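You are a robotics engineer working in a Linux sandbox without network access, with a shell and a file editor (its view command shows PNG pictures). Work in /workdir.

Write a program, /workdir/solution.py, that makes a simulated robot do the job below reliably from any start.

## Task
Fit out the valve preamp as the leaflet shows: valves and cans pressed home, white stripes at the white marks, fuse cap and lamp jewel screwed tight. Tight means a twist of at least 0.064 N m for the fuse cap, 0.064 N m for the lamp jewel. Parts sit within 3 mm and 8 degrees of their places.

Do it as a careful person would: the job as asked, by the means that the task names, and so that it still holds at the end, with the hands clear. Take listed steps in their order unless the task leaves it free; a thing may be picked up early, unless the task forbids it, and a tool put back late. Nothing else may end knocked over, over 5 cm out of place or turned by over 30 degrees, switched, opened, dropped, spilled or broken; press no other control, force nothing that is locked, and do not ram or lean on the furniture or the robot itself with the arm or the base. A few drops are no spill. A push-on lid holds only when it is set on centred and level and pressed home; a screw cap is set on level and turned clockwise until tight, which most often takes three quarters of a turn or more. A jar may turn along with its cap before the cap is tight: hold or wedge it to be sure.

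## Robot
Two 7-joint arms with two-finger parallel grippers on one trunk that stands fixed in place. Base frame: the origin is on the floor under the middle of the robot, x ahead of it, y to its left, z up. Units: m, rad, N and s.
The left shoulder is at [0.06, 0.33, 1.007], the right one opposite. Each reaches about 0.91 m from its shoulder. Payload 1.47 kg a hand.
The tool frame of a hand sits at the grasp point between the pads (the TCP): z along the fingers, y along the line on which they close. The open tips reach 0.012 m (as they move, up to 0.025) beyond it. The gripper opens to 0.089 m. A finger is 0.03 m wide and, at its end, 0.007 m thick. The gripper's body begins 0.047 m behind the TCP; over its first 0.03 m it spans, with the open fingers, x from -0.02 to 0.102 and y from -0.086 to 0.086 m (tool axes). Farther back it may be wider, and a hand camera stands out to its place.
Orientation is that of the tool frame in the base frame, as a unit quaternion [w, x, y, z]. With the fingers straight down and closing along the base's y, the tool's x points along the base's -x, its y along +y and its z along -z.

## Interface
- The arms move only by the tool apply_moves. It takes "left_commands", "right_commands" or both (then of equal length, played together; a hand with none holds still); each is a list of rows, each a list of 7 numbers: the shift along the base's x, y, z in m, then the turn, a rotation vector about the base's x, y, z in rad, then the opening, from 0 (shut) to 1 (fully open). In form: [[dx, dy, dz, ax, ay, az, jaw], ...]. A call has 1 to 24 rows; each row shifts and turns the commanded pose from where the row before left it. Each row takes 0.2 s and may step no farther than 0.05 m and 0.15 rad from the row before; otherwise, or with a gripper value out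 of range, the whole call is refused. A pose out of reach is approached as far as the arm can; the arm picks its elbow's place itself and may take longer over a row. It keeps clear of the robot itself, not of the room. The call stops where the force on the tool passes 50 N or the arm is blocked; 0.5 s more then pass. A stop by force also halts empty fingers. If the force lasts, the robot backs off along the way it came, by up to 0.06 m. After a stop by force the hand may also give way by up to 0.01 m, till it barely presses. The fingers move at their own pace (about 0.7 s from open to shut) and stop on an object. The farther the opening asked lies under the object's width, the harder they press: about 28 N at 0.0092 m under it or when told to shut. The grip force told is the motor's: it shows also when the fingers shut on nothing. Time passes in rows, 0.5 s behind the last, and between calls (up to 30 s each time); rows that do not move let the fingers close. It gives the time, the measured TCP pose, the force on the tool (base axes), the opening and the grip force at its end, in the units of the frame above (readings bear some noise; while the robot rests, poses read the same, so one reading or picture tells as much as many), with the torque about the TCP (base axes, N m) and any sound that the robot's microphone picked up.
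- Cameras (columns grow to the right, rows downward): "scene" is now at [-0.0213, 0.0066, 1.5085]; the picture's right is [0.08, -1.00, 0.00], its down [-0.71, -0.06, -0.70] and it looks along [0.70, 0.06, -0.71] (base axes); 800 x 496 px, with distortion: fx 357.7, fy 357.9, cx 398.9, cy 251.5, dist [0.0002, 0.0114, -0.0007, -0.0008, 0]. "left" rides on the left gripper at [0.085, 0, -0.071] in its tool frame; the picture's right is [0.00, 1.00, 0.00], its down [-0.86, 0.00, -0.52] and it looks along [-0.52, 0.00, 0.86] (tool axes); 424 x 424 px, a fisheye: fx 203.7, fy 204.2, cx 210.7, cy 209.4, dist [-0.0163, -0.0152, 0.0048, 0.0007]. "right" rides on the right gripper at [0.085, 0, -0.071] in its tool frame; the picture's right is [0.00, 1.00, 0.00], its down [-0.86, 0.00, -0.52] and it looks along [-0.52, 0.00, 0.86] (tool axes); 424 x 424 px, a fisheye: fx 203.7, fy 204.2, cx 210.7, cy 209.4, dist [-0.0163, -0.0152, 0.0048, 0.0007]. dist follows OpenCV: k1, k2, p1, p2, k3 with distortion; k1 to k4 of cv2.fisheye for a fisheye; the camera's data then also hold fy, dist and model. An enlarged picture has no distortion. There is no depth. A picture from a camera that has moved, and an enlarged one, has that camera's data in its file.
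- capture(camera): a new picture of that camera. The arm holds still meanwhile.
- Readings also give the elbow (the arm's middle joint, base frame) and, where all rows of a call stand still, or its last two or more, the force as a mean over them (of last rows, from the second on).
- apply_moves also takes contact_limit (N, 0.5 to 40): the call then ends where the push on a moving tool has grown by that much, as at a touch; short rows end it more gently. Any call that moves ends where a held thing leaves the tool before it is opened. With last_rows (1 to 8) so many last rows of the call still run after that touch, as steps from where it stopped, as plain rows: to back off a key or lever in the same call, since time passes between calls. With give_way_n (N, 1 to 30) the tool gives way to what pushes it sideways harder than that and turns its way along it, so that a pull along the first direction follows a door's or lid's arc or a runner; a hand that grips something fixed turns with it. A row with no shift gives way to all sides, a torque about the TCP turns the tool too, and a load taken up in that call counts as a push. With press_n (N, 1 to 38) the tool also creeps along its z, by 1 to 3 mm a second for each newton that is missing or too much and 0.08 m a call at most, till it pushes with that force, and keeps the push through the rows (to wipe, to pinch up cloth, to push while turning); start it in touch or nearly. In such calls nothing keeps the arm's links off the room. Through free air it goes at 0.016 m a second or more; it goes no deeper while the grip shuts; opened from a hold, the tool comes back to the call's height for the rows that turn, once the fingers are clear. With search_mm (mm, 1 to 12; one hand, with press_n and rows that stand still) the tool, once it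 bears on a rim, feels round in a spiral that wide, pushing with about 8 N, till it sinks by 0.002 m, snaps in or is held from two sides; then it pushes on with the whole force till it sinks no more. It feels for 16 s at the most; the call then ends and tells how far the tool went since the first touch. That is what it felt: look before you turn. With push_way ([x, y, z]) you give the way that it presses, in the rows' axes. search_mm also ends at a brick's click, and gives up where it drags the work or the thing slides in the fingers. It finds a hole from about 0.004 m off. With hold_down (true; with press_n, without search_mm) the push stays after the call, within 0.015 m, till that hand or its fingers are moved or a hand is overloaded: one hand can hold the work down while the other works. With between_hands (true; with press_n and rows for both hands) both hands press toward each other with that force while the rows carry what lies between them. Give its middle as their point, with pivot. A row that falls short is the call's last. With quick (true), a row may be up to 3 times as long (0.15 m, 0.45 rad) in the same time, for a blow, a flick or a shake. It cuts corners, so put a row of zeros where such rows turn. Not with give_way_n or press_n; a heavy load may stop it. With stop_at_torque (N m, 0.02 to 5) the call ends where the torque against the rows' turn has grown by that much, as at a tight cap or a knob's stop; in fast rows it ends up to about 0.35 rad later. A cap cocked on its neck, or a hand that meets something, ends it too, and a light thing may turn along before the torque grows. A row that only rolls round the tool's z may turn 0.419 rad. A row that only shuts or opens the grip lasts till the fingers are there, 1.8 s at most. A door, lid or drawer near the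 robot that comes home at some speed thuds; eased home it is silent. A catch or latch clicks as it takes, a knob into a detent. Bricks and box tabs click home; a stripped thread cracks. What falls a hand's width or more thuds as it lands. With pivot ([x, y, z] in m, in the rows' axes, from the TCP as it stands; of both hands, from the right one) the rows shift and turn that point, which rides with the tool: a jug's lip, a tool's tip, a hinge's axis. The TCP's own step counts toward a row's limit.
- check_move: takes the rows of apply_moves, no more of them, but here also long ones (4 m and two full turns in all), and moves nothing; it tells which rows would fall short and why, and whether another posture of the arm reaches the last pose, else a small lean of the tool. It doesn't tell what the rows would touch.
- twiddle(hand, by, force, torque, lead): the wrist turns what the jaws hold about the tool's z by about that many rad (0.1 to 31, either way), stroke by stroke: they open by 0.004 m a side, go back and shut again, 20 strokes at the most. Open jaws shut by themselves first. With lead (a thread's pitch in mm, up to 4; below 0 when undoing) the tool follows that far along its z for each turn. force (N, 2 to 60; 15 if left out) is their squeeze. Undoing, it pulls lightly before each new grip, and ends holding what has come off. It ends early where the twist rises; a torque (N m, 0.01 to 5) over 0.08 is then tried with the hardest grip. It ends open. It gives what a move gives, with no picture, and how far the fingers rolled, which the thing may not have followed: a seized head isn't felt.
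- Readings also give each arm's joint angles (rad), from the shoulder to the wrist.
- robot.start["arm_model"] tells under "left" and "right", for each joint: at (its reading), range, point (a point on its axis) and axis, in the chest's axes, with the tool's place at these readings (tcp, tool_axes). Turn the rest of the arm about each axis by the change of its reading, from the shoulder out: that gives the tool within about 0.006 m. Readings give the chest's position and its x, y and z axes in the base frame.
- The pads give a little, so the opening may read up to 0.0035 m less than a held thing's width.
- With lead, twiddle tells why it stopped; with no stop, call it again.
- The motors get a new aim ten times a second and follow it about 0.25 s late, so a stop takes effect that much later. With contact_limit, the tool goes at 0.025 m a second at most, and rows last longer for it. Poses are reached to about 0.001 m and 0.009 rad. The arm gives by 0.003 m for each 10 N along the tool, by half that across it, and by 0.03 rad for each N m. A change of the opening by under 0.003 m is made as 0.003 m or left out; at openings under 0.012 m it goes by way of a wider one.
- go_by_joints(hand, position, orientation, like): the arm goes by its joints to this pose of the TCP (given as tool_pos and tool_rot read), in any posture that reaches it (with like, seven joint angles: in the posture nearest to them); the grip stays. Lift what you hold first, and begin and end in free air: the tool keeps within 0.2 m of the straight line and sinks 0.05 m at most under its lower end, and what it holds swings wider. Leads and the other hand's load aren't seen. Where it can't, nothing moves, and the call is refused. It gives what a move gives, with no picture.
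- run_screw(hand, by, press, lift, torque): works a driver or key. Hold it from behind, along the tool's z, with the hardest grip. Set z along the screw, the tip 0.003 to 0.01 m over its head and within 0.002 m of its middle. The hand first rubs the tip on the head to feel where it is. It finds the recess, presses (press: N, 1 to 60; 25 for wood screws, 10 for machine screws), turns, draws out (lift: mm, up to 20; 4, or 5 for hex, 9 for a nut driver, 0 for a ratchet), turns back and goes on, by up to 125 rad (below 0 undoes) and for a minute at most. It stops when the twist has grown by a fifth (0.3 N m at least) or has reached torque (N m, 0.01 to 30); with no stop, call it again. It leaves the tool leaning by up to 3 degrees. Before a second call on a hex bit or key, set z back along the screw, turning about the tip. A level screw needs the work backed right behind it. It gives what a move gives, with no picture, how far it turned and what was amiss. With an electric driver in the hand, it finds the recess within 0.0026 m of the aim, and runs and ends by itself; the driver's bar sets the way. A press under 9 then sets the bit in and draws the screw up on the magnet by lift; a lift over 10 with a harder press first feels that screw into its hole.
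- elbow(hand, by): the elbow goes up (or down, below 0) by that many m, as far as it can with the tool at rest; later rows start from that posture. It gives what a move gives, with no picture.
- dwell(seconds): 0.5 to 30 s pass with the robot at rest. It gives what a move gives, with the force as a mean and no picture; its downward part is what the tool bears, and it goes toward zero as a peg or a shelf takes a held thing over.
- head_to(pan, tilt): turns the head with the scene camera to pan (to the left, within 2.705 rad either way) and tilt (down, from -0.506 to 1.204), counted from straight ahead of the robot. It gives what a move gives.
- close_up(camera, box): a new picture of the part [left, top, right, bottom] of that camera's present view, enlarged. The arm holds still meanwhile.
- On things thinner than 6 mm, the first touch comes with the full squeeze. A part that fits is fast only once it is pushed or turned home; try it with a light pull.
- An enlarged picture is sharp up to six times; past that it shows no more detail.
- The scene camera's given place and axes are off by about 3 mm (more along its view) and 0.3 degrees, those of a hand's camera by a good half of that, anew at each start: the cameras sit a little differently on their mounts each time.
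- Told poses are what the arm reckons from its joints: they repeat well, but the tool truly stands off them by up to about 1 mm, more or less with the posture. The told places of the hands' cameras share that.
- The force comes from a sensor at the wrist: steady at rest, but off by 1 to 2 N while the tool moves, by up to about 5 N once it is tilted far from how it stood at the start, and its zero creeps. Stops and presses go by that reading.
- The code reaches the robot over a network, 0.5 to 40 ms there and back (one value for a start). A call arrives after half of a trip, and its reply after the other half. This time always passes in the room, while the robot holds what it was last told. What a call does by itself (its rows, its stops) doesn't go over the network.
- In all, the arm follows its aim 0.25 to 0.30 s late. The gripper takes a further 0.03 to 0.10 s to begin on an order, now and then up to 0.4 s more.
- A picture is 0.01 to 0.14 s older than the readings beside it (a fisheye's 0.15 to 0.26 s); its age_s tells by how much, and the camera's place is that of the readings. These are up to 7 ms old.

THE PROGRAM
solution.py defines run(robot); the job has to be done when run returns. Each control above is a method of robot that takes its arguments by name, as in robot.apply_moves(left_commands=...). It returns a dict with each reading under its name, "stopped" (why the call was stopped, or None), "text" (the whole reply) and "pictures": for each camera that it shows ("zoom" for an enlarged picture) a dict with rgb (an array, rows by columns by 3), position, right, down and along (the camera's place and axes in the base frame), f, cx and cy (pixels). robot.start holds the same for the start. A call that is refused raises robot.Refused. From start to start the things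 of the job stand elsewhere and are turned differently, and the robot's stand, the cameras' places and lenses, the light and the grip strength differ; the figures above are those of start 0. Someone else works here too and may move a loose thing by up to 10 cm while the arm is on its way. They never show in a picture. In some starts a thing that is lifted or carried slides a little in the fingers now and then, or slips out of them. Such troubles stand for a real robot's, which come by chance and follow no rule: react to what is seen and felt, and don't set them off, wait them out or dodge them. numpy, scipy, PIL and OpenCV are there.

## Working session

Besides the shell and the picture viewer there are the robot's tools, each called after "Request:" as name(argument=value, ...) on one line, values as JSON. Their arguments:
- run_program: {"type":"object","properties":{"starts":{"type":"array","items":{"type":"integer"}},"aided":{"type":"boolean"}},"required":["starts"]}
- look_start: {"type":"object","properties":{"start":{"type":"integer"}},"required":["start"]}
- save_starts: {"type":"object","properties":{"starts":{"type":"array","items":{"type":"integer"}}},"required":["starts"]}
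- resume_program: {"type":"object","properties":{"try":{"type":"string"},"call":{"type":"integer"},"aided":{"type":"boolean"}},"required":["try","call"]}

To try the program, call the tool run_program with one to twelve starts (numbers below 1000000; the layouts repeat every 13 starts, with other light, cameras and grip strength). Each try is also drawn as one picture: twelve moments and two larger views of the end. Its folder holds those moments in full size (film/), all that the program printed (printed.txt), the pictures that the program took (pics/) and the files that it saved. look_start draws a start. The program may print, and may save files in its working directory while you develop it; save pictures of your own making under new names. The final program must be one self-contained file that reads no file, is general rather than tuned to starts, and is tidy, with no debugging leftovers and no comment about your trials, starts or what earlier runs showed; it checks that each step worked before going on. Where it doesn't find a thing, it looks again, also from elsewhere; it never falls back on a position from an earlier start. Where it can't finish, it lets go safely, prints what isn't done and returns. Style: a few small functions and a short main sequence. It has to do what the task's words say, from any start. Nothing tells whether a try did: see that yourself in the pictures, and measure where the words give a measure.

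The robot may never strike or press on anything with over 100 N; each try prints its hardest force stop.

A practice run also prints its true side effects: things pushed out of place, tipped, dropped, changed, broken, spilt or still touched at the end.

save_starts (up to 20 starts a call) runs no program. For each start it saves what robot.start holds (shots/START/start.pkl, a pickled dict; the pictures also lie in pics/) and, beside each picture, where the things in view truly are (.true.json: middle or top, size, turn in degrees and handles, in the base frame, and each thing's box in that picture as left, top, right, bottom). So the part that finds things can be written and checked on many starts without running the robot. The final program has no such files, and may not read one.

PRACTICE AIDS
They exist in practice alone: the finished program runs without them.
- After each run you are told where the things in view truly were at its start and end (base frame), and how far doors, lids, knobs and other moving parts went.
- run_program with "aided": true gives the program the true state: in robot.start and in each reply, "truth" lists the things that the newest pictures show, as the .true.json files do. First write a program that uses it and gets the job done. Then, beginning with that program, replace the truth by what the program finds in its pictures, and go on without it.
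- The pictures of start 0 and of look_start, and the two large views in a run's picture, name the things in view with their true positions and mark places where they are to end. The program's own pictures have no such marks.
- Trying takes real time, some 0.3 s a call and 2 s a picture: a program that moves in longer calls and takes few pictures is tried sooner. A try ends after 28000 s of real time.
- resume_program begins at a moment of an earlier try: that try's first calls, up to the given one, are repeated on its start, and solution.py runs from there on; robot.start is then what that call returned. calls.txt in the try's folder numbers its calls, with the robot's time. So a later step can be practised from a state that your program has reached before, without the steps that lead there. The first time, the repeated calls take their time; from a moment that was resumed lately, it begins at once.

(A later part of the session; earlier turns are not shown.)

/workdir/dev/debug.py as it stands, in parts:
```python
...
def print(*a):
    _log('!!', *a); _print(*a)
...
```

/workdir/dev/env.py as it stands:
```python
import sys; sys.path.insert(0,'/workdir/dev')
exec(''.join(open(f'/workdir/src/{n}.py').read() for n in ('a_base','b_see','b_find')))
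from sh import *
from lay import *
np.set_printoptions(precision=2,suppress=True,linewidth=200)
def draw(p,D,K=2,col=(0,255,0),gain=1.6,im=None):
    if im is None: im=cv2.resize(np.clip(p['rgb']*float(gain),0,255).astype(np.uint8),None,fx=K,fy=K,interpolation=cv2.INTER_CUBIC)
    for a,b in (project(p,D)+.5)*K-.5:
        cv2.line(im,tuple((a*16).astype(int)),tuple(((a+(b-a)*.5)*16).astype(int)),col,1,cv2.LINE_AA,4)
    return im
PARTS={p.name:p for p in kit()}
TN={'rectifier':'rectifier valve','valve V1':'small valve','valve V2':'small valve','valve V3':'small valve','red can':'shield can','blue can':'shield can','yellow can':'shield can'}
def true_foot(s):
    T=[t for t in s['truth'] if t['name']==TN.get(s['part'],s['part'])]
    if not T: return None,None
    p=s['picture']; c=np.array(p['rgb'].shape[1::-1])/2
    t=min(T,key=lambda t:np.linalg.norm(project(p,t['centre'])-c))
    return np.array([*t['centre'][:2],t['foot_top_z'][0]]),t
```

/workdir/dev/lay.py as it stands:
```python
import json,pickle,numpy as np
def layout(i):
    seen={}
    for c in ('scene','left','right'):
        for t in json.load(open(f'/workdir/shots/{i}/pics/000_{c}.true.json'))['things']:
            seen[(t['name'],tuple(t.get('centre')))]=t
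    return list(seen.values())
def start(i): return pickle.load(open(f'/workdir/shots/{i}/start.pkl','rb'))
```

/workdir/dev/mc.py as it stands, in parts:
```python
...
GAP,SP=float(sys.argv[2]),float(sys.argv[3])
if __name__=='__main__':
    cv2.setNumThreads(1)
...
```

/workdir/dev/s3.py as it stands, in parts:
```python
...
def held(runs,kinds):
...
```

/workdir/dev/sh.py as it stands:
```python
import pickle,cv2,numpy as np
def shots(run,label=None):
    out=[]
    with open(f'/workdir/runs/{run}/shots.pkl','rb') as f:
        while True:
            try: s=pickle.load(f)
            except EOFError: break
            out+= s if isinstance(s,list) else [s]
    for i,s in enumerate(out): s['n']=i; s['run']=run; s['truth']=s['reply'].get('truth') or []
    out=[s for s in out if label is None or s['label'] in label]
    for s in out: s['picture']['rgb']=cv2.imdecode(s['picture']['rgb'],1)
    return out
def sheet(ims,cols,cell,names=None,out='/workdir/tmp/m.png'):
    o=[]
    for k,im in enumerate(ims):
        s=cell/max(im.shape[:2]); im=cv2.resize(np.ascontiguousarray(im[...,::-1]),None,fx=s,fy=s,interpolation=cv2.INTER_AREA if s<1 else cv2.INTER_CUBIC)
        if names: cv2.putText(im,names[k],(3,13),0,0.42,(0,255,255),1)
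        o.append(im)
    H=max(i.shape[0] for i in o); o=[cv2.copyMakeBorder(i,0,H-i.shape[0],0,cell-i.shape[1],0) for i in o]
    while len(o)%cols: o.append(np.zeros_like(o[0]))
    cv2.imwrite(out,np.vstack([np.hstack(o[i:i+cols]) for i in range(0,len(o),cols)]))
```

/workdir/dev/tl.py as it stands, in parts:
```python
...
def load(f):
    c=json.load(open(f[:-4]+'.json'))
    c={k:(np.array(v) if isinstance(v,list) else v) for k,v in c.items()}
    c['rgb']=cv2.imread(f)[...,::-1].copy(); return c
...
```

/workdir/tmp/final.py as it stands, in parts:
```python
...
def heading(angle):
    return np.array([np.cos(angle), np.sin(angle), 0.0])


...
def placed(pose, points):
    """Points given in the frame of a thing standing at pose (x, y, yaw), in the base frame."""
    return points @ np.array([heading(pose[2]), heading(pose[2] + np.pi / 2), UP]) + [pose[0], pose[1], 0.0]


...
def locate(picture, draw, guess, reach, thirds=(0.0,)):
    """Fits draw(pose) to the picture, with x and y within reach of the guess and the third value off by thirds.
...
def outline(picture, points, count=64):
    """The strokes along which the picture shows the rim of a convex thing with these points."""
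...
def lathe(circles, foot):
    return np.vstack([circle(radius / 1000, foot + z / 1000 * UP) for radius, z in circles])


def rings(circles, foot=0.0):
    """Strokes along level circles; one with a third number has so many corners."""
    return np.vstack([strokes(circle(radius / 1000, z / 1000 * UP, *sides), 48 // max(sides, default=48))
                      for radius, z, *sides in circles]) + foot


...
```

Request:
resume_program(try="027_start52", call=540, aided=true)

```text
start 52: the program ran to its end; ended at 706 s after 29 calls; force stops 0; side effects: none; picture: runs/028_start52/film.png
truly, at the start (base frame, m): valve preamp middle [0.772, 0.011, 0.797], turned -93.0 degrees; output valve middle [0.744, 0.297, 0.799], turned -62.0 degrees; rectifier valve middle [0.712, 0.233, 0.789], turned -167.0 degrees; small valve middle [0.653, 0.263, 0.782], turned -117.0 degrees; small valve middle [0.685, 0.327, 0.782], turned -117.0 degrees; small valve middle [0.632, 0.354, 0.782], turned -117.0 degrees; shield can middle [0.641, -0.139, 0.772], turned -56.0 degrees; shield can middle [0.754, -0.201, 0.772], turned -79.0 degrees; shield can middle [0.636, 0.002, 0.772], turned -104.0 degrees; fuse cap middle [0.644, -0.083, 0.753], turned -116.0 degrees; lamp jewel middle [0.591, -0.06, 0.752], turned -52.0 degrees; door lever middle [0.339, 0.522, 1.021], turned to -0.0 degrees (shut 0.0, open 40.0); tall block middle [0.57, -0.282, 0.78], turned -94.0 degrees; door middle [0.05, 0.522, 0.999], turned to 0.0 degrees (shut 0.0, open 100.0); tall block middle [0.643, -0.282, 0.78], turned -87.0 degrees; valve holder middle [0.673, 0.293, 0.75], turned -117.0 degrees
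truly, at the end (base frame, m): valve preamp middle [0.772, 0.011, 0.797], turned -93.0 degrees; fuse middle [0.732, -0.102, 0.812], turned -157.0 degrees; output valve middle [0.817, 0.11, 0.851], turned -93.0 degrees; rectifier valve middle [0.814, 0.031, 0.84], turned -93.0 degrees; small valve middle [0.739, 0.019, 0.827], turned -135.0 degrees; small valve middle [0.745, 0.133, 0.827], turned -143.0 degrees; small valve middle [0.742, 0.076, 0.827], turned -145.0 degrees; shield can middle [0.744, 0.133, 0.828], turned -26.0 degrees; shield can middle [0.741, 0.076, 0.828], turned 7.0 degrees; shield can middle [0.738, 0.019, 0.828], turned -121.0 degrees; fuse cap middle [0.644, -0.083, 0.753], turned -116.0 degrees; lamp jewel middle [0.735, -0.042, 0.812], turned 121.0 degrees; extra tall block middle [0.727, -0.278, 0.792], turned -94.0 degrees; door lever middle [0.339, 0.522, 1.021], turned to -0.0 degrees (shut 0.0, open 40.0); tall block middle [0.643, -0.282, 0.78], turned -87.0 degrees; tall block middle [0.57, -0.282, 0.78], turned -94.0 degrees
truly, parts that move: door lever turns from 0 (shut) to 40 (open) degrees: -0 at the start, -0 to -0 on the way, -0 at the end; door turns from 0 (shut) to 100 (open) degrees: 0 at the start, 0 to 0 on the way, 0 at the end
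0 az -7 [734.7 -41.2 810.5] [ 1.12  0.95 -0.83  1.73 -0.22 -0.01  1.11] 669.1 None
up az -7 [734.8 -42.1 840.9] [ 1.13  0.89 -0.83  1.74 -0.23  0.04  1.09] 670.5 None
0 az 1 [734.5 -40.1 840.2] [ 1.04  0.83 -0.74  1.78 -0.29 -0.08  0.98] 671.2 None
1 az 9 [734.6 -40.9 840.4] [ 0.9   0.77 -0.62  1.81 -0.39 -0.19  0.87] 672.8 None
2 az 16 [735.  -42.  840.5] [ 0.71  0.73 -0.44  1.8  -0.52 -0.26  0.78] 673.7 None
3 az 25 [734.3 -38.2 842.1] [ 0.46  0.71 -0.2   1.77 -0.7  -0.29  0.7 ] 674.4 None
4 az 32 [734.8 -42.6 841. ] [ 0.12  0.74  0.15  1.72 -0.94 -0.24  0.63] 675.4 None
5 az 40 [734.  -39.  841.1] [-0.27  0.88  0.64  1.67 -1.15 -0.06  0.45] 676.9 None
6 az 48 [735.2 -41.3 840.9] [-0.48  1.08  0.96  1.66 -1.09  0.12  0.06] 677.8 None
0 az 41 [734.4 -40.6 841.3] [-0.27  0.89  0.63  1.67 -1.17 -0.07  0.46] 679.6 None
1 az 32 [735.2 -41.1 841.6] [ 0.13  0.75  0.12  1.67 -1.13 -0.24  0.83] 681.6 None
2 az 25 [736.  -43.8 840.5] [ 0.47  0.72 -0.25  1.73 -0.89 -0.3   0.9 ] 683.2 None
3 az 17 [735.2 -42.6 840.5] [ 0.7   0.73 -0.47  1.77 -0.69 -0.26  0.94] 684.8 None
4 az 9 [734.7 -41.6 840.8] [ 0.89  0.78 -0.64  1.79 -0.55 -0.19  1.03] 685.7 None
5 az 1 [735.  -41.5 840.6] [ 1.01  0.81 -0.74  1.77 -0.45 -0.08  1.11] 686.6 None
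6 az -7 [734.5 -41.7 840.5] [ 1.08  0.85 -0.79  1.72 -0.46  0.06  1.27] 687.6 None
0 az 1 [735.7 -41.4 841.4] [ 1.    0.81 -0.74  1.76 -0.52 -0.08  1.17] 689.2 None
1 az 9 [734.  -39.3 841.5] [ 0.89  0.78 -0.65  1.78 -0.6  -0.19  1.07] 690.0 None
2 az 17 [734.3 -40.4 841.2] [ 0.73  0.74 -0.5   1.77 -0.7  -0.27  0.98] 691.5 None
3 az 24 [734.6 -41.3 841. ] [ 0.48  0.72 -0.26  1.74 -0.88 -0.3   0.91] 692.5 None
4 az 32 [735.1 -41.8 841.4] [ 0.15  0.74  0.09  1.67 -1.14 -0.24  0.86] 693.4 None
5 az 40 [734.  -40.2 840.7] [-0.29  0.9   0.66  1.65 -1.25 -0.05  0.53] 695.0 None
6 az 48 [734.9 -41.1 840.7] [-0.5   1.1   0.98  1.65 -1.13  0.13  0.09] 696.6 None
0 az 40 [735.3 -41.8 840.8] [-0.3   0.91  0.68  1.65 -1.23 -0.04  0.5 ] 698.2 None
1 az 32 [734.7 -42.2 841.3] [ 0.14  0.76  0.09  1.63 -1.27 -0.25  0.99] 699.2 None
2 az 25 [735.2 -41.2 841.3] [ 0.5   0.73 -0.31  1.7  -1.   -0.3   1.04] 701.0 None
3 az 17 [734.8 -40.4 841.2] [ 0.7   0.74 -0.49  1.75 -0.82 -0.26  1.08] 701.9 None
4 az 9 [736.1 -43.1 841.4] [ 0.87  0.78 -0.65  1.76 -0.69 -0.2   1.16] 703.5 None
5 az 1 [735.6 -42.2 840.9] [ 0.99  0.81 -0.73  1.75 -0.6  -0.08  1.24] 705.0 None
6 az -7 [735.4 -41.9 840.8] [ 1.08  0.85 -0.79  1.72 -0.45  0.06  1.25] 705.9 None
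```

```bash
cd /workdir; cat dev/inject.py; cat dev/s7.py; python3 - <<'E'
import sys; sys.path.insert(0,'dev')
from sh import *
from scipy.spatial.transform import Rotation
ims=[];n=[]
for r,parts in (('027_start46',['blue can','rectifier']),('027_start47',['valve V3']),('027_start48',['rectifier','valve V2','valve V1','blue can']),('027_start45',['valve V1']),('027_start43',['valve V1']),('027_start49',['valve V1','blue can','output valve'])):
    for p in parts:
        s=[s for s in shots(r,['straighten/spot_held']) if s['part']==p][0]
        ims.append(s['picture']['rgb']); n.append(f"{r[-2:]} {p} tilt {-Rotation.from_quat(s['reply']['rot']).as_euler('ZYX',degrees=True)[1]:.0f} {s['picture']['rgb'].shape[0]}")
sheet(ims,4,370,n)
E
```

```text
# ======== fault injection: the fingers take the part off its planned place, unknown to the program
_rng = np.random.default_rng(int(abs(hash(str(np.random.default_rng().random())))) % 1000)
_pick_up, _seen = pick_up, set()
def pick_up(bench, room, *grip):
    hand, pick, place = _pick_up(bench, room, *grip)
    part = room.part
    if part.name in _seen or part.name not in INJECT: return hand, pick, place
    _seen.add(part.name)
    rot = hand.rot
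    hand.go(hand.rows(tcp_at(part, part.foot, rot) - hand.pos, step=0.005))
    a, size = _rng.uniform(-0.3, np.pi + 0.3), _rng.uniform(0.002, 0.006) * (0.6 if part.kind.pad == PAD_CORNER else 1)
    by = size * (np.cos(a) * heading(hand.azimuth) + np.sin(a) * UP)
    lean = np.radians(_rng.uniform(-7, 7))
    pivot = rot.apply(part.pad).tolist()
    hand.go(hand.jaw_row(part.width + PLAY) + hand.rows(by, lean * heading(hand.azimuth + np.pi / 2)) + hand.rows() + hand.jaw_row(0), pivot=pivot)
    hand.go(hand.rows(0.018 * UP, step=0.011))
    hand.go(hand.rows(turn=-lean * heading(hand.azimuth + np.pi / 2)), pivot=pivot)
    _log('!! INJECT', _mm([-size * np.cos(a), -size * np.sin(a)]), 'lean %.1f' % np.degrees(lean))
    return hand, pick, place
INJECT = [p.name for p in kit() if _rng.random() < (0.6 if p.paint else 0.65)]
import sys,glob,os; sys.path.insert(0,'/workdir/dev')
exec(open('/workdir/dev/env.py').read())
from collections import defaultdict
def near(D,p,guess,c=0.3):
    m=D.mean(1)[:,:2]; v=unit((p['position']-guess)[:2]); return D[(m@v)/np.linalg.norm(m,axis=1)>c]
V={'old':lambda p,g:rings(((10.7,48),(1.6,60))),
   'ring':lambda p,g:rings(((10.7,48),(1.6,60),(12.4,8))),
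   'ring2':lambda p,g:rings(((10.7,48),(1.6,60),(12.4,8),(10.7,9))),
   'near':lambda p,g:np.vstack([rings(((10.7,48),)),rings(((1.6,60),))[::3],near(rings(((12.4,8),(10.7,9))),p,g)]),
   'near1':lambda p,g:np.vstack([rings(((10.7,48),)),rings(((1.6,60),))[::3],near(rings(((12.4,8),)),p,g,0)]),
   'fig':lambda p,g:figure(p,PARTS['valve V1'],g+.002*UP)-g,
   'fignear':lambda p,g:np.vstack([figure(p,PARTS['valve V1'],g+.002*UP)-g,near(rings(((12.4,8),(10.7,9))),p,g)]),
   }
res=defaultdict(list)
for d in sorted(glob.glob('/workdir/runs/02[45]_*')):
    for s in shots(os.path.basename(d),['bring/spot_seat']):
        if 'can' not in s['part']: continue
        part=PARTS[s['part']]; guess=placed(s['amp'],[*part.seat,DECK])
        T=[t for t in s['truth'] if t['name']=='small valve']
        if not T: continue
        t=min(T,key=lambda t:np.linalg.norm(np.array(t['centre'][:2])-guess[:2])); tr=np.array(t['centre'])
        for k,f in V.items():
            D=f(s['picture'],guess)
            at,sc=locate(s['picture'],lambda at:D+at,guess,0.01)
            nul=max(locate(s['picture'],lambda at:D+at,guess+o,0.01)[1] for o in ([0,.02,0],[0.02,0,0],[0,-.02,0]))
            res[k].append((sc,nul,*(1000*(at-tr)[:2])))
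for k in res:
    r=np.array(res[k]); print(k,len(r),'score pct',np.percentile(r[:,0],[0,5,25,50]),'null',np.percentile(r[:,1],[50,95,100]),'err mean',r[:,2:].mean(0),'sd',r[:,2:].std(0),'max',abs(r[:,2:]).max(0))
```

View /workdir/tmp/m.png

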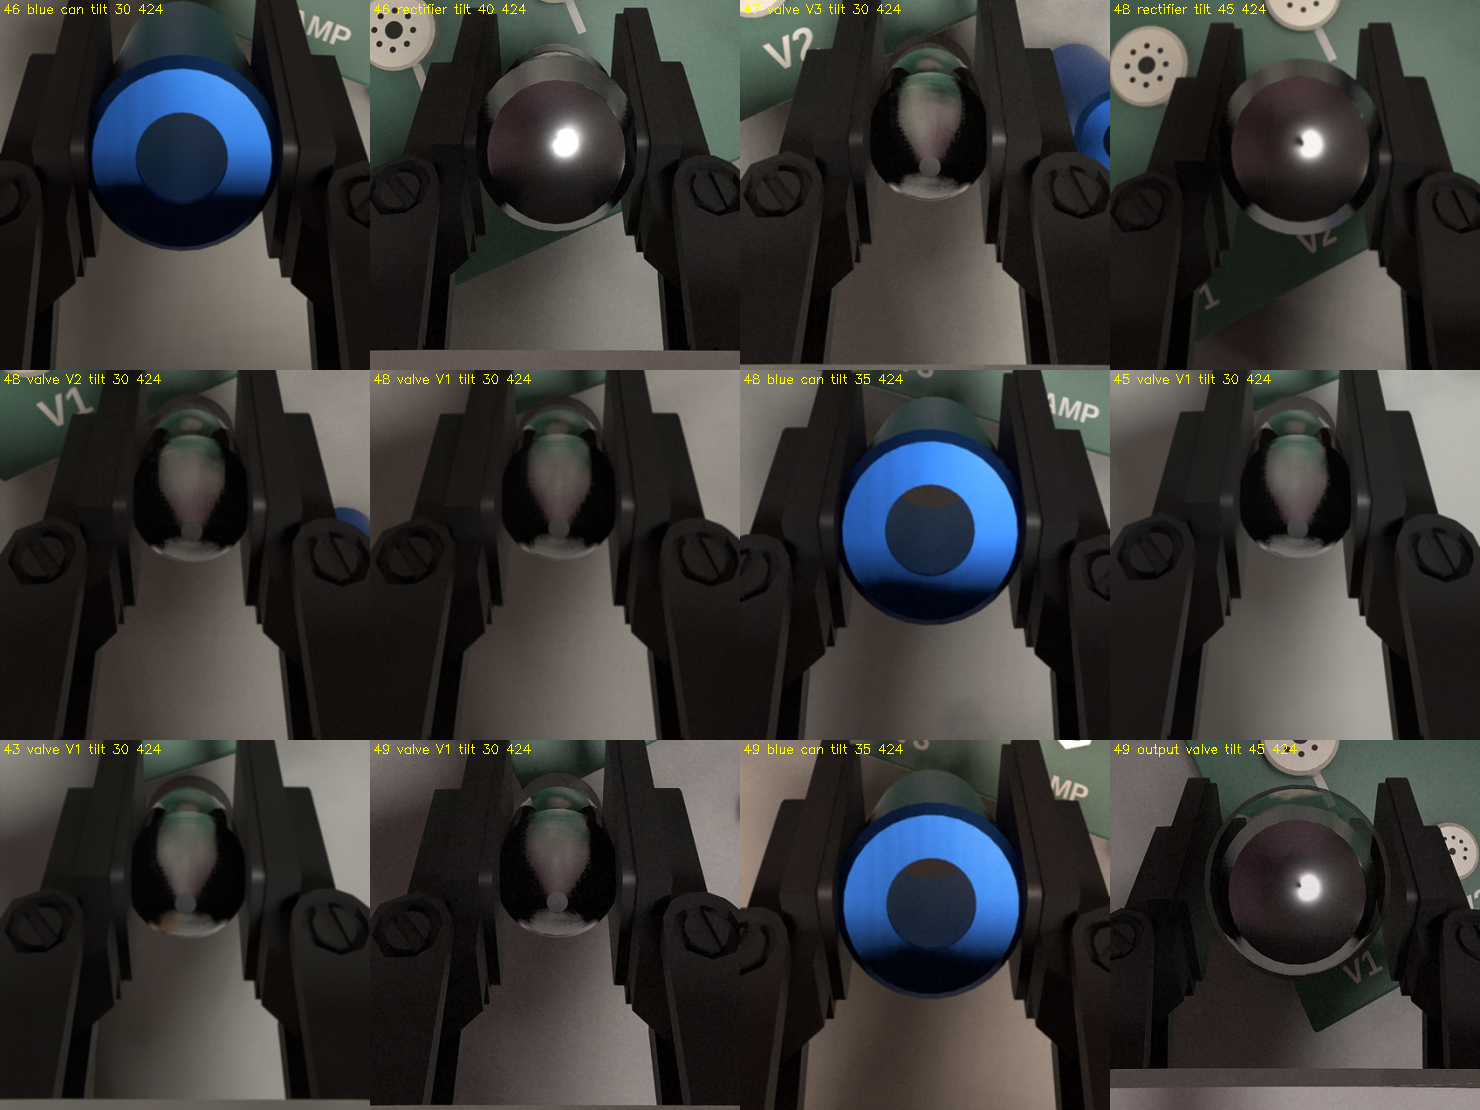

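```bash
cd /workdir; awk '$2>160 && $2<181' runs/027_start50/calls.txt; cat > solution.py <<'E'
import numpy as np
from scipy.spatial.transform import Rotation
np.set_printoptions(precision=3,suppress=True,linewidth=200)
def run(robot):
    r=robot.start
    def show(tag):
        c=robot.capture(camera='left'); t=[t for t in c['truth'] if t['name']=='output valve']
        print(tag,r['left_tool_pos'],r['left_width'],r['left_ft_force'],r['left_moment'],t and (t[0]['centre'],t[0]['tilt'],t[0]['yaw']))
    show('before')
    r=robot.apply_moves(left_commands=[[0,0,0,0,0,0,0.62]]*2+[[0,0,0,0,0,0,0]]); show('shut')
    r=robot.dwell(seconds=2); show('dwell')
    for k in range(3):
        r=robot.apply_moves(left_commands=[[0,0,0.01,0,0,0,0]]); show('up')
    r=robot.dwell(seconds=5); show('dwell')
E
```

```text
131 161.7 s go_by_joints
132 162.7 s dwell
133 162.8 s close_up
134 165.0 s go_by_joints
135 165.8 s apply_moves
136 166.8 s dwell
137 166.8 s close_up
138 167.6 s apply_moves
139 171.1 s apply_moves
140 172.1 s dwell
141 172.1 s close_up
142 174.0 s apply_moves
143 175.0 s apply_moves
144 176.3 s apply_moves
145 178.6 s go_by_joints
146 179.6 s dwell
147 179.6 s close_up
148 179.7 s close_up
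```

Request:
resume_program(try="027_start50", call=141, aided=true)

```text
start 50: the program ran to its end; ended at 185 s after 13 calls; force stops 0; side effects: va output is still touched; picture: runs/029_start50/film.png
truly, at the start (base frame, m): valve preamp middle [0.816, -0.01, 0.797], turned -106.0 degrees; output valve middle [0.721, 0.342, 0.799], turned -40.0 degrees; rectifier valve middle [0.716, 0.27, 0.789], turned -145.0 degrees; small valve middle [0.65, 0.275, 0.782], turned -95.0 degrees; small valve middle [0.655, 0.347, 0.782], turned -95.0 degrees; small valve middle [0.596, 0.352, 0.782], turned -95.0 degrees; shield can middle [0.539, -0.059, 0.772], turned -89.0 degrees; shield can middle [0.711, -0.218, 0.772], turned -92.0 degrees; shield can middle [0.646, -0.046, 0.772], turned -77.0 degrees; fuse cap middle [0.661, -0.14, 0.753], turned -106.0 degrees; lamp jewel middle [0.565, -0.192, 0.752], turned -92.0 degrees; door lever middle [0.339, 0.522, 1.021], turned to -0.0 degrees (shut 0.0, open 40.0); tall block middle [0.57, -0.282, 0.78], turned -94.0 degrees; valve holder middle [0.657, 0.311, 0.75], turned -95.0 degrees
truly, at the end (base frame, m): valve preamp middle [0.816, -0.01, 0.797], turned -106.0 degrees; fuse middle [0.59, 0.279, 0.761], turned -95.0 degrees; output valve middle [0.721, 0.339, 0.828], turned -80.0 degrees; rectifier valve middle [0.861, 0.0, 0.84], turned -106.0 degrees; small valve middle [0.65, 0.274, 0.782], turned -95.0 degrees; small valve middle [0.656, 0.346, 0.782], turned -95.0 degrees; small valve middle [0.597, 0.351, 0.782], turned -95.0 degrees; shield can middle [0.539, -0.059, 0.772], turned -89.0 degrees; shield can middle [0.711, -0.218, 0.772], turned -92.0 degrees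; shield can middle [0.646, -0.046, 0.772], turned -77.0 degrees; fuse cap middle [0.661, -0.14, 0.753], turned -106.0 degrees; lamp jewel middle [0.565, -0.192, 0.752], turned -92.0 degrees; valve holder middle [0.657, 0.31, 0.75], turned -95.0 degrees; tall block middle [0.57, -0.282, 0.78], turned -94.0 degrees; short block middle [0.563, -0.356, 0.755], turned -86.0 degrees; short block middle [0.563, -0.428, 0.755], turned -91.0 degrees
truly, parts that move: door lever turns from 0 (shut) to 40 (open) degrees: -0 at the start, -0 to -0 on the way, -0 at the end; door turns from 0 (shut) to 100 (open) degrees: 0 at the start, 0 to 0 on the way, 0 at the end
before [0.7196, 0.3389, 0.8154] 0.0556 [1.0, -0.5, -0.8] [0.05, -0.01, 0.07] ([0.722, 0.339, 0.799], 0, -81.0)
shut [0.7196, 0.339, 0.8155] 0.0432 [1.1, -0.5, -0.6] [0.05, 0.02, 0.06] ([0.722, 0.339, 0.799], 0, -81.0)
dwell [0.7196, 0.339, 0.8155] 0.0432 [1.0, -0.4, -0.6] [0.04, 0.0, 0.05] ([0.722, 0.339, 0.799], 0, -81.0)
up [0.7188, 0.3393, 0.8249] 0.0432 [1.0, -0.6, -1.2] [0.06, 0.0, 0.06] ([0.722, 0.339, 0.808], 0, -81.0)
up [0.7189, 0.3394, 0.8353] 0.0432 [1.1, -0.4, -1.1] [0.04, 0.02, 0.04] ([0.722, 0.339, 0.819], 0, -81.0)
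up [0.7192, 0.338, 0.8454] 0.0428 [1.0, -0.4, -1.0] [0.04, 0.02, 0.06] ([0.721, 0.338, 0.828], 3, -80.0)
dwell [0.7192, 0.3391, 0.8454] 0.0428 [0.8, -0.4, -1.0] [0.04, 0.01, 0.04] ([0.721, 0.339, 0.828], 3, -80.0)
```

```bash
cd /workdir; cat > dev/held_ds.py <<'E'
import glob,re,os
exec(open('/workdir/dev/env.py').read())
out=[]
for d in sorted(glob.glob('runs/02[3-7]*')+glob.glob('runs/03*')):
    if not os.path.exists(d+'/log.txt'): continue
    run=os.path.basename(d); L=open(d+'/log.txt').read().split('\n'); first={}; lean=0; new=False
    for l in L:
        if ' == ' in l: lean=0; new=True
        m=re.search(r'INJECT .* lean ([\d.-]+)',l)
        if m: lean=float(m[1])
        if ' held ' in l and new: first[round(float(l.split()[0]),1)]=lean; new=False
    for s in shots(run):
        if not s['label'].endswith('spot_held') or round(s['clock'],1) not in first: continue
        part=PARTS[s['part']]; rot=Rotation.from_quat(s['reply']['rot']); grip=s['reply']['pos']+rot.apply(part.kind.pad); az=rot.as_euler('ZYX')[0]
        T=[t for t in s['truth'] if t['name']==TN.get(part.name,part.name)]
        if not T: continue
        t=min(T,key=lambda t:np.linalg.norm(np.array(t['centre'])-grip))
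        c=Rotation.from_rotvec(-az*UP).apply(np.array(t['centre'])-(grip+(part.height/2-part.kind.hold)*UP))
        if np.linalg.norm(c)>0.02: continue
        ln=first[round(s['clock'],1)]
        out.append(dict(run=run,part=s['part'],picture=s['picture'],rot=s['reply']['rot'],pos=s['reply']['pos'],centre=c,tilt=t['tilt'],lean=ln,grip_tilt=-rot.as_euler('ZYX',degrees=True)[1]))
pickle.dump(out,open('tmp/held.pkl','wb'))
from collections import Counter
print(Counter((PARTS[o['part']].kind.hold,PARTS[o['part']].height,o['lean']!=0) for o in out)); print(Counter((o['run'][:3],o['picture']['rgb'].shape[0]) for o in out))
for o in out:
    if o['lean'] and PARTS[o['part']].keyed or abs(abs(o['lean'])-o['tilt'])>2: print(o['run'],o['part'],round(o['grip_tilt']),(o['centre']*1000).round(1),o['tilt'],o['lean'])
E
python3 dev/held_ds.py; nproc
```

```text
Counter({(0.047, 0.064, False): 56, (0.039, 0.058, False): 53, (0.0065, 0.025, False): 33, (0.0065, 0.027, False): 27, (0.039, 0.058, True): 26, (0.067, 0.1065, False): 20, (0.047, 0.064, True): 17, (0.02, 0.032, False): 16, (0.058, 0.0865, False): 16, (0.058, 0.0865, True): 13, (0.067, 0.1065, True): 9, (0.02, 0.032, True): 8, (0.0065, 0.025, True): 6, (0.0065, 0.027, True): 4})
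Counter({('027', 424): 102, ('025', 424): 95, ('023', 424): 56, ('024', 424): 36, ('026', 424): 15})
023_start12 blue can 35 [-4.6 -0.1  1.1] 5 0
024_start22 rectifier 45 [ 3.4  0.  -2.6] 2 1.8
024_start23 rectifier 55 [-0.9 -0.1 -6.1] 4 -4.1
024_start23 output valve 45 [ 2.6  0.2 -1.6] 3 -2.7
024_start24 rectifier 55 [-5.  -0.4  0.2] 5 -4.4
024_start25 rectifier 55 [-0.3  0.3 -3.8] 1 -0.7
024_start26 rectifier 35 [ 3.9 -0.2 -6. ] 4 3.3
024_start27 rectifier 45 [ 0.2 -0.9 -2.9] 6 6.2
024_start28 output valve 45 [ 3.5  0.4 -0.6] 6 -5.8
024_start29 rectifier 45 [-0.2 -0.1 -2.8] 6 -5.9
025_start35 rectifier 45 [ 2.5  0.1 -3.6] 5 5.1
025_start35 output valve 34 [ 2.3 -0.3 -4. ] 1 0.8
025_start36 rectifier 55 [-0.   0.2 -1.3] 4 4.8
025_start36 output valve 45 [ 1.2  0.2 -3.3] 4 -4.0
025_start37 rectifier 55 [ 6.7  0.2 -1.7] 5 5.3
025_start37 output valve 50 [-6.2 -0.5  0.3] 6 -5.8
025_start38 rectifier 55 [ 6.7  0.8 -2.6] 7 6.7
025_start38 output valve 45 [-0.5  0.9 -3.1] 5 -5.6
025_start39 output valve 30 [-3.8  0.  -4.5] 5 4.9
025_start39 valve V1 30 [-1.7 -0.8 -2.3] 11 -6.5
025_start40 rectifier 45 [-2.  -0.1 -3.2] 4 -4.6
025_start40 output valve 35 [ 0.4 -0.6 -2.8] 1 -1.4
025_start42 rectifier 45 [ 6.8  0.2 -3.2] 7 6.7
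025_start42 output valve 35 [-0.7  0.3 -4. ] 6 -5.6
026_start10 fuse cap 40 [-1.4  0.4 -1.5] 5 0
026_start11 lamp jewel 44 [-0.9 -0.  -0.4] 4 0
026_start2 fuse cap 45 [-0.2 -1.  -1.5] 5 0
026_start4 fuse cap 40 [-1.1  0.1 -3.2] 7 0
026_start7 fuse cap 45 [-1.3 -0.5 -1.6] 5 0
027_start50 output valve 50 [-0.7 -1.1 -1. ] 5 0
2
```

```bash
cd /workdir; cat > dev/held_eval.py <<'E'
import time
exec(open('/workdir/dev/env.py').read())
from multiprocessing import Pool
DS=[o for o in pickle.load(open('/workdir/tmp/held.pkl','rb')) if PARTS[o['part']].kind.pad==PAD_MIDDLE and (o['run'][:3]!='023')]
for o in DS:
    o['roll']=0
    if o['run']=='027_start50' and o['tilt']==5: o['roll']=5
    if o['run']=='025_start39' and o['tilt']==11: o['lean']=-11
KN={RECTIFIER:'rect',OUTPUT:'outp',SMALL:'small',CAN:'can'}
def setup(o):
    part=PARTS[o['part']]; rot=Rotation.from_quat(o['rot']); grip=o['pos']+rot.apply(part.kind.pad); az=rot.as_euler('ZYX')[0]
    ax=np.array([heading(az),heading(az+np.pi/2),UP]); p=dict(o['picture'])
    p.update({a:ax@p[a] for a in('right','down','along')},position=ax@(p['position']-grip))
    return part,p
def truth(o):
    part=PARTS[o['part']]; l=np.radians(o['lean']); c=o['centre']; r=np.radians(o['roll'])
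    return c[0]+l*part.height/2, c[1]-r*part.height/2, c[2], l   # foot ahead, foot side, up, lean
def old(o):
    part,p=setup(o); foot=-part.kind.hold*UP; top=rings(part.kind.rings,foot)
    if part.kind is SMALL:
        arcs=rings(SMALL_ARCS,foot); top=np.vstack([top,arcs[arcs[:,0,0]>0.0025]])
    plane=np.array([[1,0,0],[0,0,1],[0,-1,0.]]); p.update({a:plane@p[a] for a in('right','down','along','position')})
    body,top=lathe(part.kind.profile,foot)[:,[0,2,1]],top[...,[0,2,1]]
    (a,u,l),sc=locate(p,lambda at:np.vstack([outline(p,placed(at,body),48),placed(at,top)]),np.zeros(3),0.012,np.radians(np.linspace(-16,16,25)))
    return a+l*part.kind.hold,0,u,l,sc
def report(f,show=3.0):
    t0=time.time()
    with Pool(2) as P: R=np.array(P.map(f,DS))
    T=np.array([truth(o) for o in DS]); E=(R[:,:4]-T)*[1000,1000,1000,57.3]
    print('==',f.__name__,'%.0fs'%(time.time()-t0))
    for k,n in KN.items():
        for inj in(0,1):
            i=[j for j,o in enumerate(DS) if PARTS[o['part']].kind is k and (o['lean']!=0 or o['roll']!=0)==inj]
            e=E[i]; print('%-5s %d n=%2d'%(n,inj,len(i)),'mean',e.mean(0).round(1),'rms',np.sqrt((e**2).mean(0)).round(1),'max',abs(e).max(0).round(1),'score',np.percentile(R[i,4],[0,10,50]))
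    for o,e,r,t in zip(DS,E,R,T):
        if np.hypot(*e[:2])>show or abs(e[3])>show*1.3: print('  ',o['run'],o['part'],round(o['grip_tilt']),'true',(t*[1000,1000,1000,57.3]).round(1),'err',e.round(1),r[4:].round(2))
    return R
if __name__=='__main__': report(old)
E
python3 dev/held_eval.py
```

```text
== old 154s
rect  0 n=13 mean [-0.1  0.1 -0.8  0. ] rms [1.9 0.6 1.9 1.2] max [4.8 1.5 5.9 2.7] score [0.28 0.34 0.46]
rect  1 n=13 mean [-0.  -0.  -0.5  0.2] rms [1.3 0.4 0.9 0.9] max [2.7 0.9 2.3 1.9] score [0.4  0.45 0.51]
outp  0 n=16 mean [-0.7  0.1 -0.2 -0.3] rms [1.6 0.7 0.6 0.9] max [3.4 1.7 1.  2. ] score [0.38 0.44 0.53]
outp  1 n=10 mean [-2.7  0.5  0.7 -1.6] rms [8.4 1.8 3.9 5. ] max [26.3  5.7 11.7 15.7] score [0.35 0.36 0.43]
small 0 n=38 mean [-1.1 -0.  -0.7 -0.8] rms [2.7 0.6 1.9 3.4] max [11.9  1.8  5.6 13.5] score [0.23 0.29 0.39]
small 1 n=26 mean [-0.5 -0.  -0.7 -0.4] rms [2.2 0.5 1.7 2.7] max [ 9.4  1.   4.8 11.5] score [0.29 0.3  0.42]
can   0 n=39 mean [-0.5  0.1 -0.1 -0.5] rms [2.6 0.6 1.3 2.2] max [9.2 1.5 3.9 8. ] score [0.42 0.46 0.64]
can   1 n=17 mean [ 0.1  0.  -0.   0. ] rms [0.7 0.4 0.6 0.7] max [1.5 0.7 1.1 1.6] score [0.51 0.56 0.68]
   024_start26 valve V1 30 true [0.3 0.2 0.2 0. ] err [-11.9  -0.2  -2.7 -13.5] [0.3]
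   024_start26 red can 40 true [ 0.2 -0.3 -0.8  0. ] err [-3.   0.3  0.7 -2.2] [0.66]
   025_start35 valve V3 30 true [ 3.9 -0.5  0.1 -0.3] err [ -9.4   0.5  -2.  -11.5] [0.31]
   025_start35 yellow can 45 true [-0.4  0.3 -0.1  0. ] err [-8.5 -0.3 -2.8 -8. ] [0.44]
   025_start36 valve V1 30 true [-3.7  0.8 -0.   0.1] err [-5.5 -0.8 -1.6 -6.4] [0.29]
   027_start46 rectifier 40 true [-0.3 -0.3 -2.1  0. ] err [-3.4  0.3  1.5 -2.5] [0.46]
   027_start46 blue can 30 true [1.2 0.2 0.4 0. ] err [-9.2 -0.2 -3.9 -6.9] [0.42]
   027_start47 valve V3 30 true [-1.  -1.4 -0.7  0. ] err [-3.9  1.4 -0.5 -5.2] [0.27]
   027_start48 rectifier 45 true [ 0.4 -0.5 -0.4  0. ] err [ 4.8  0.5 -5.9  2.7] [0.28]
   027_start48 valve V2 30 true [-0.  -0.5  0.5  0. ] err [ -9.8   0.5  -2.3 -11.7] [0.23]
   027_start48 valve V1 30 true [-0.1 -0.3 -0.3  0. ] err [-3.5  0.3  5.6 -9.2] [0.23]
   027_start48 blue can 35 true [-0.5 -0.9 -0.   0. ] err [-7.8  0.9 -3.8 -6.9] [0.47]
   027_start50 output valve 50 true [-0.7 -5.7 -1.   0. ] err [-26.3   5.7  11.7 -15.7] [0.35]
   027_start52 output valve 35 true [-0.   0.9 -0.6  0. ] err [-3.4 -0.9  0.3 -1.6] [0.5]
```

```bash
cd /workdir; cat > dev/held_view.py <<'E'
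exec(open('/workdir/dev/held_eval.py').read().split("if __name__")[0])
want=[a.split(':') for a in sys.argv[1:]]; ims=[];n=[]
for r,pn in want:
    o=[o for o in DS if o['run'].endswith(r) and pn in o['part']][0]; part,p=setup(o)
    a,s,u,l=truth(o); R=Rotation.from_rotvec([-np.radians(o['roll']),-l,0]); foot=np.array([a,s,u-part.kind.hold])
    circles=part.kind.profile+part.kind.rings+(SMALL_ARCS if part.kind is SMALL else())
    D=R.apply(rings(circles).reshape(-1,3)).reshape(-1,2,3)+foot
    q=dict(p,rgb=(255*(p['rgb']/255)**0.55).astype(np.uint8))
    im=draw(q,D[::2],K=2,gain=1); ims.append(im[:640,104:744]); n.append(f"{r} {o['part']} {o['grip_tilt']:.0f}")
sheet(ims,4,480,n)
E
python3 dev/held_view.py 26:V1 35:V3 48:V2 49:V1 35:yellow 46:blue 48:blue 49:blue 46:rect 48:rect 50:outp 52:outp
```

```text
(no output)
```

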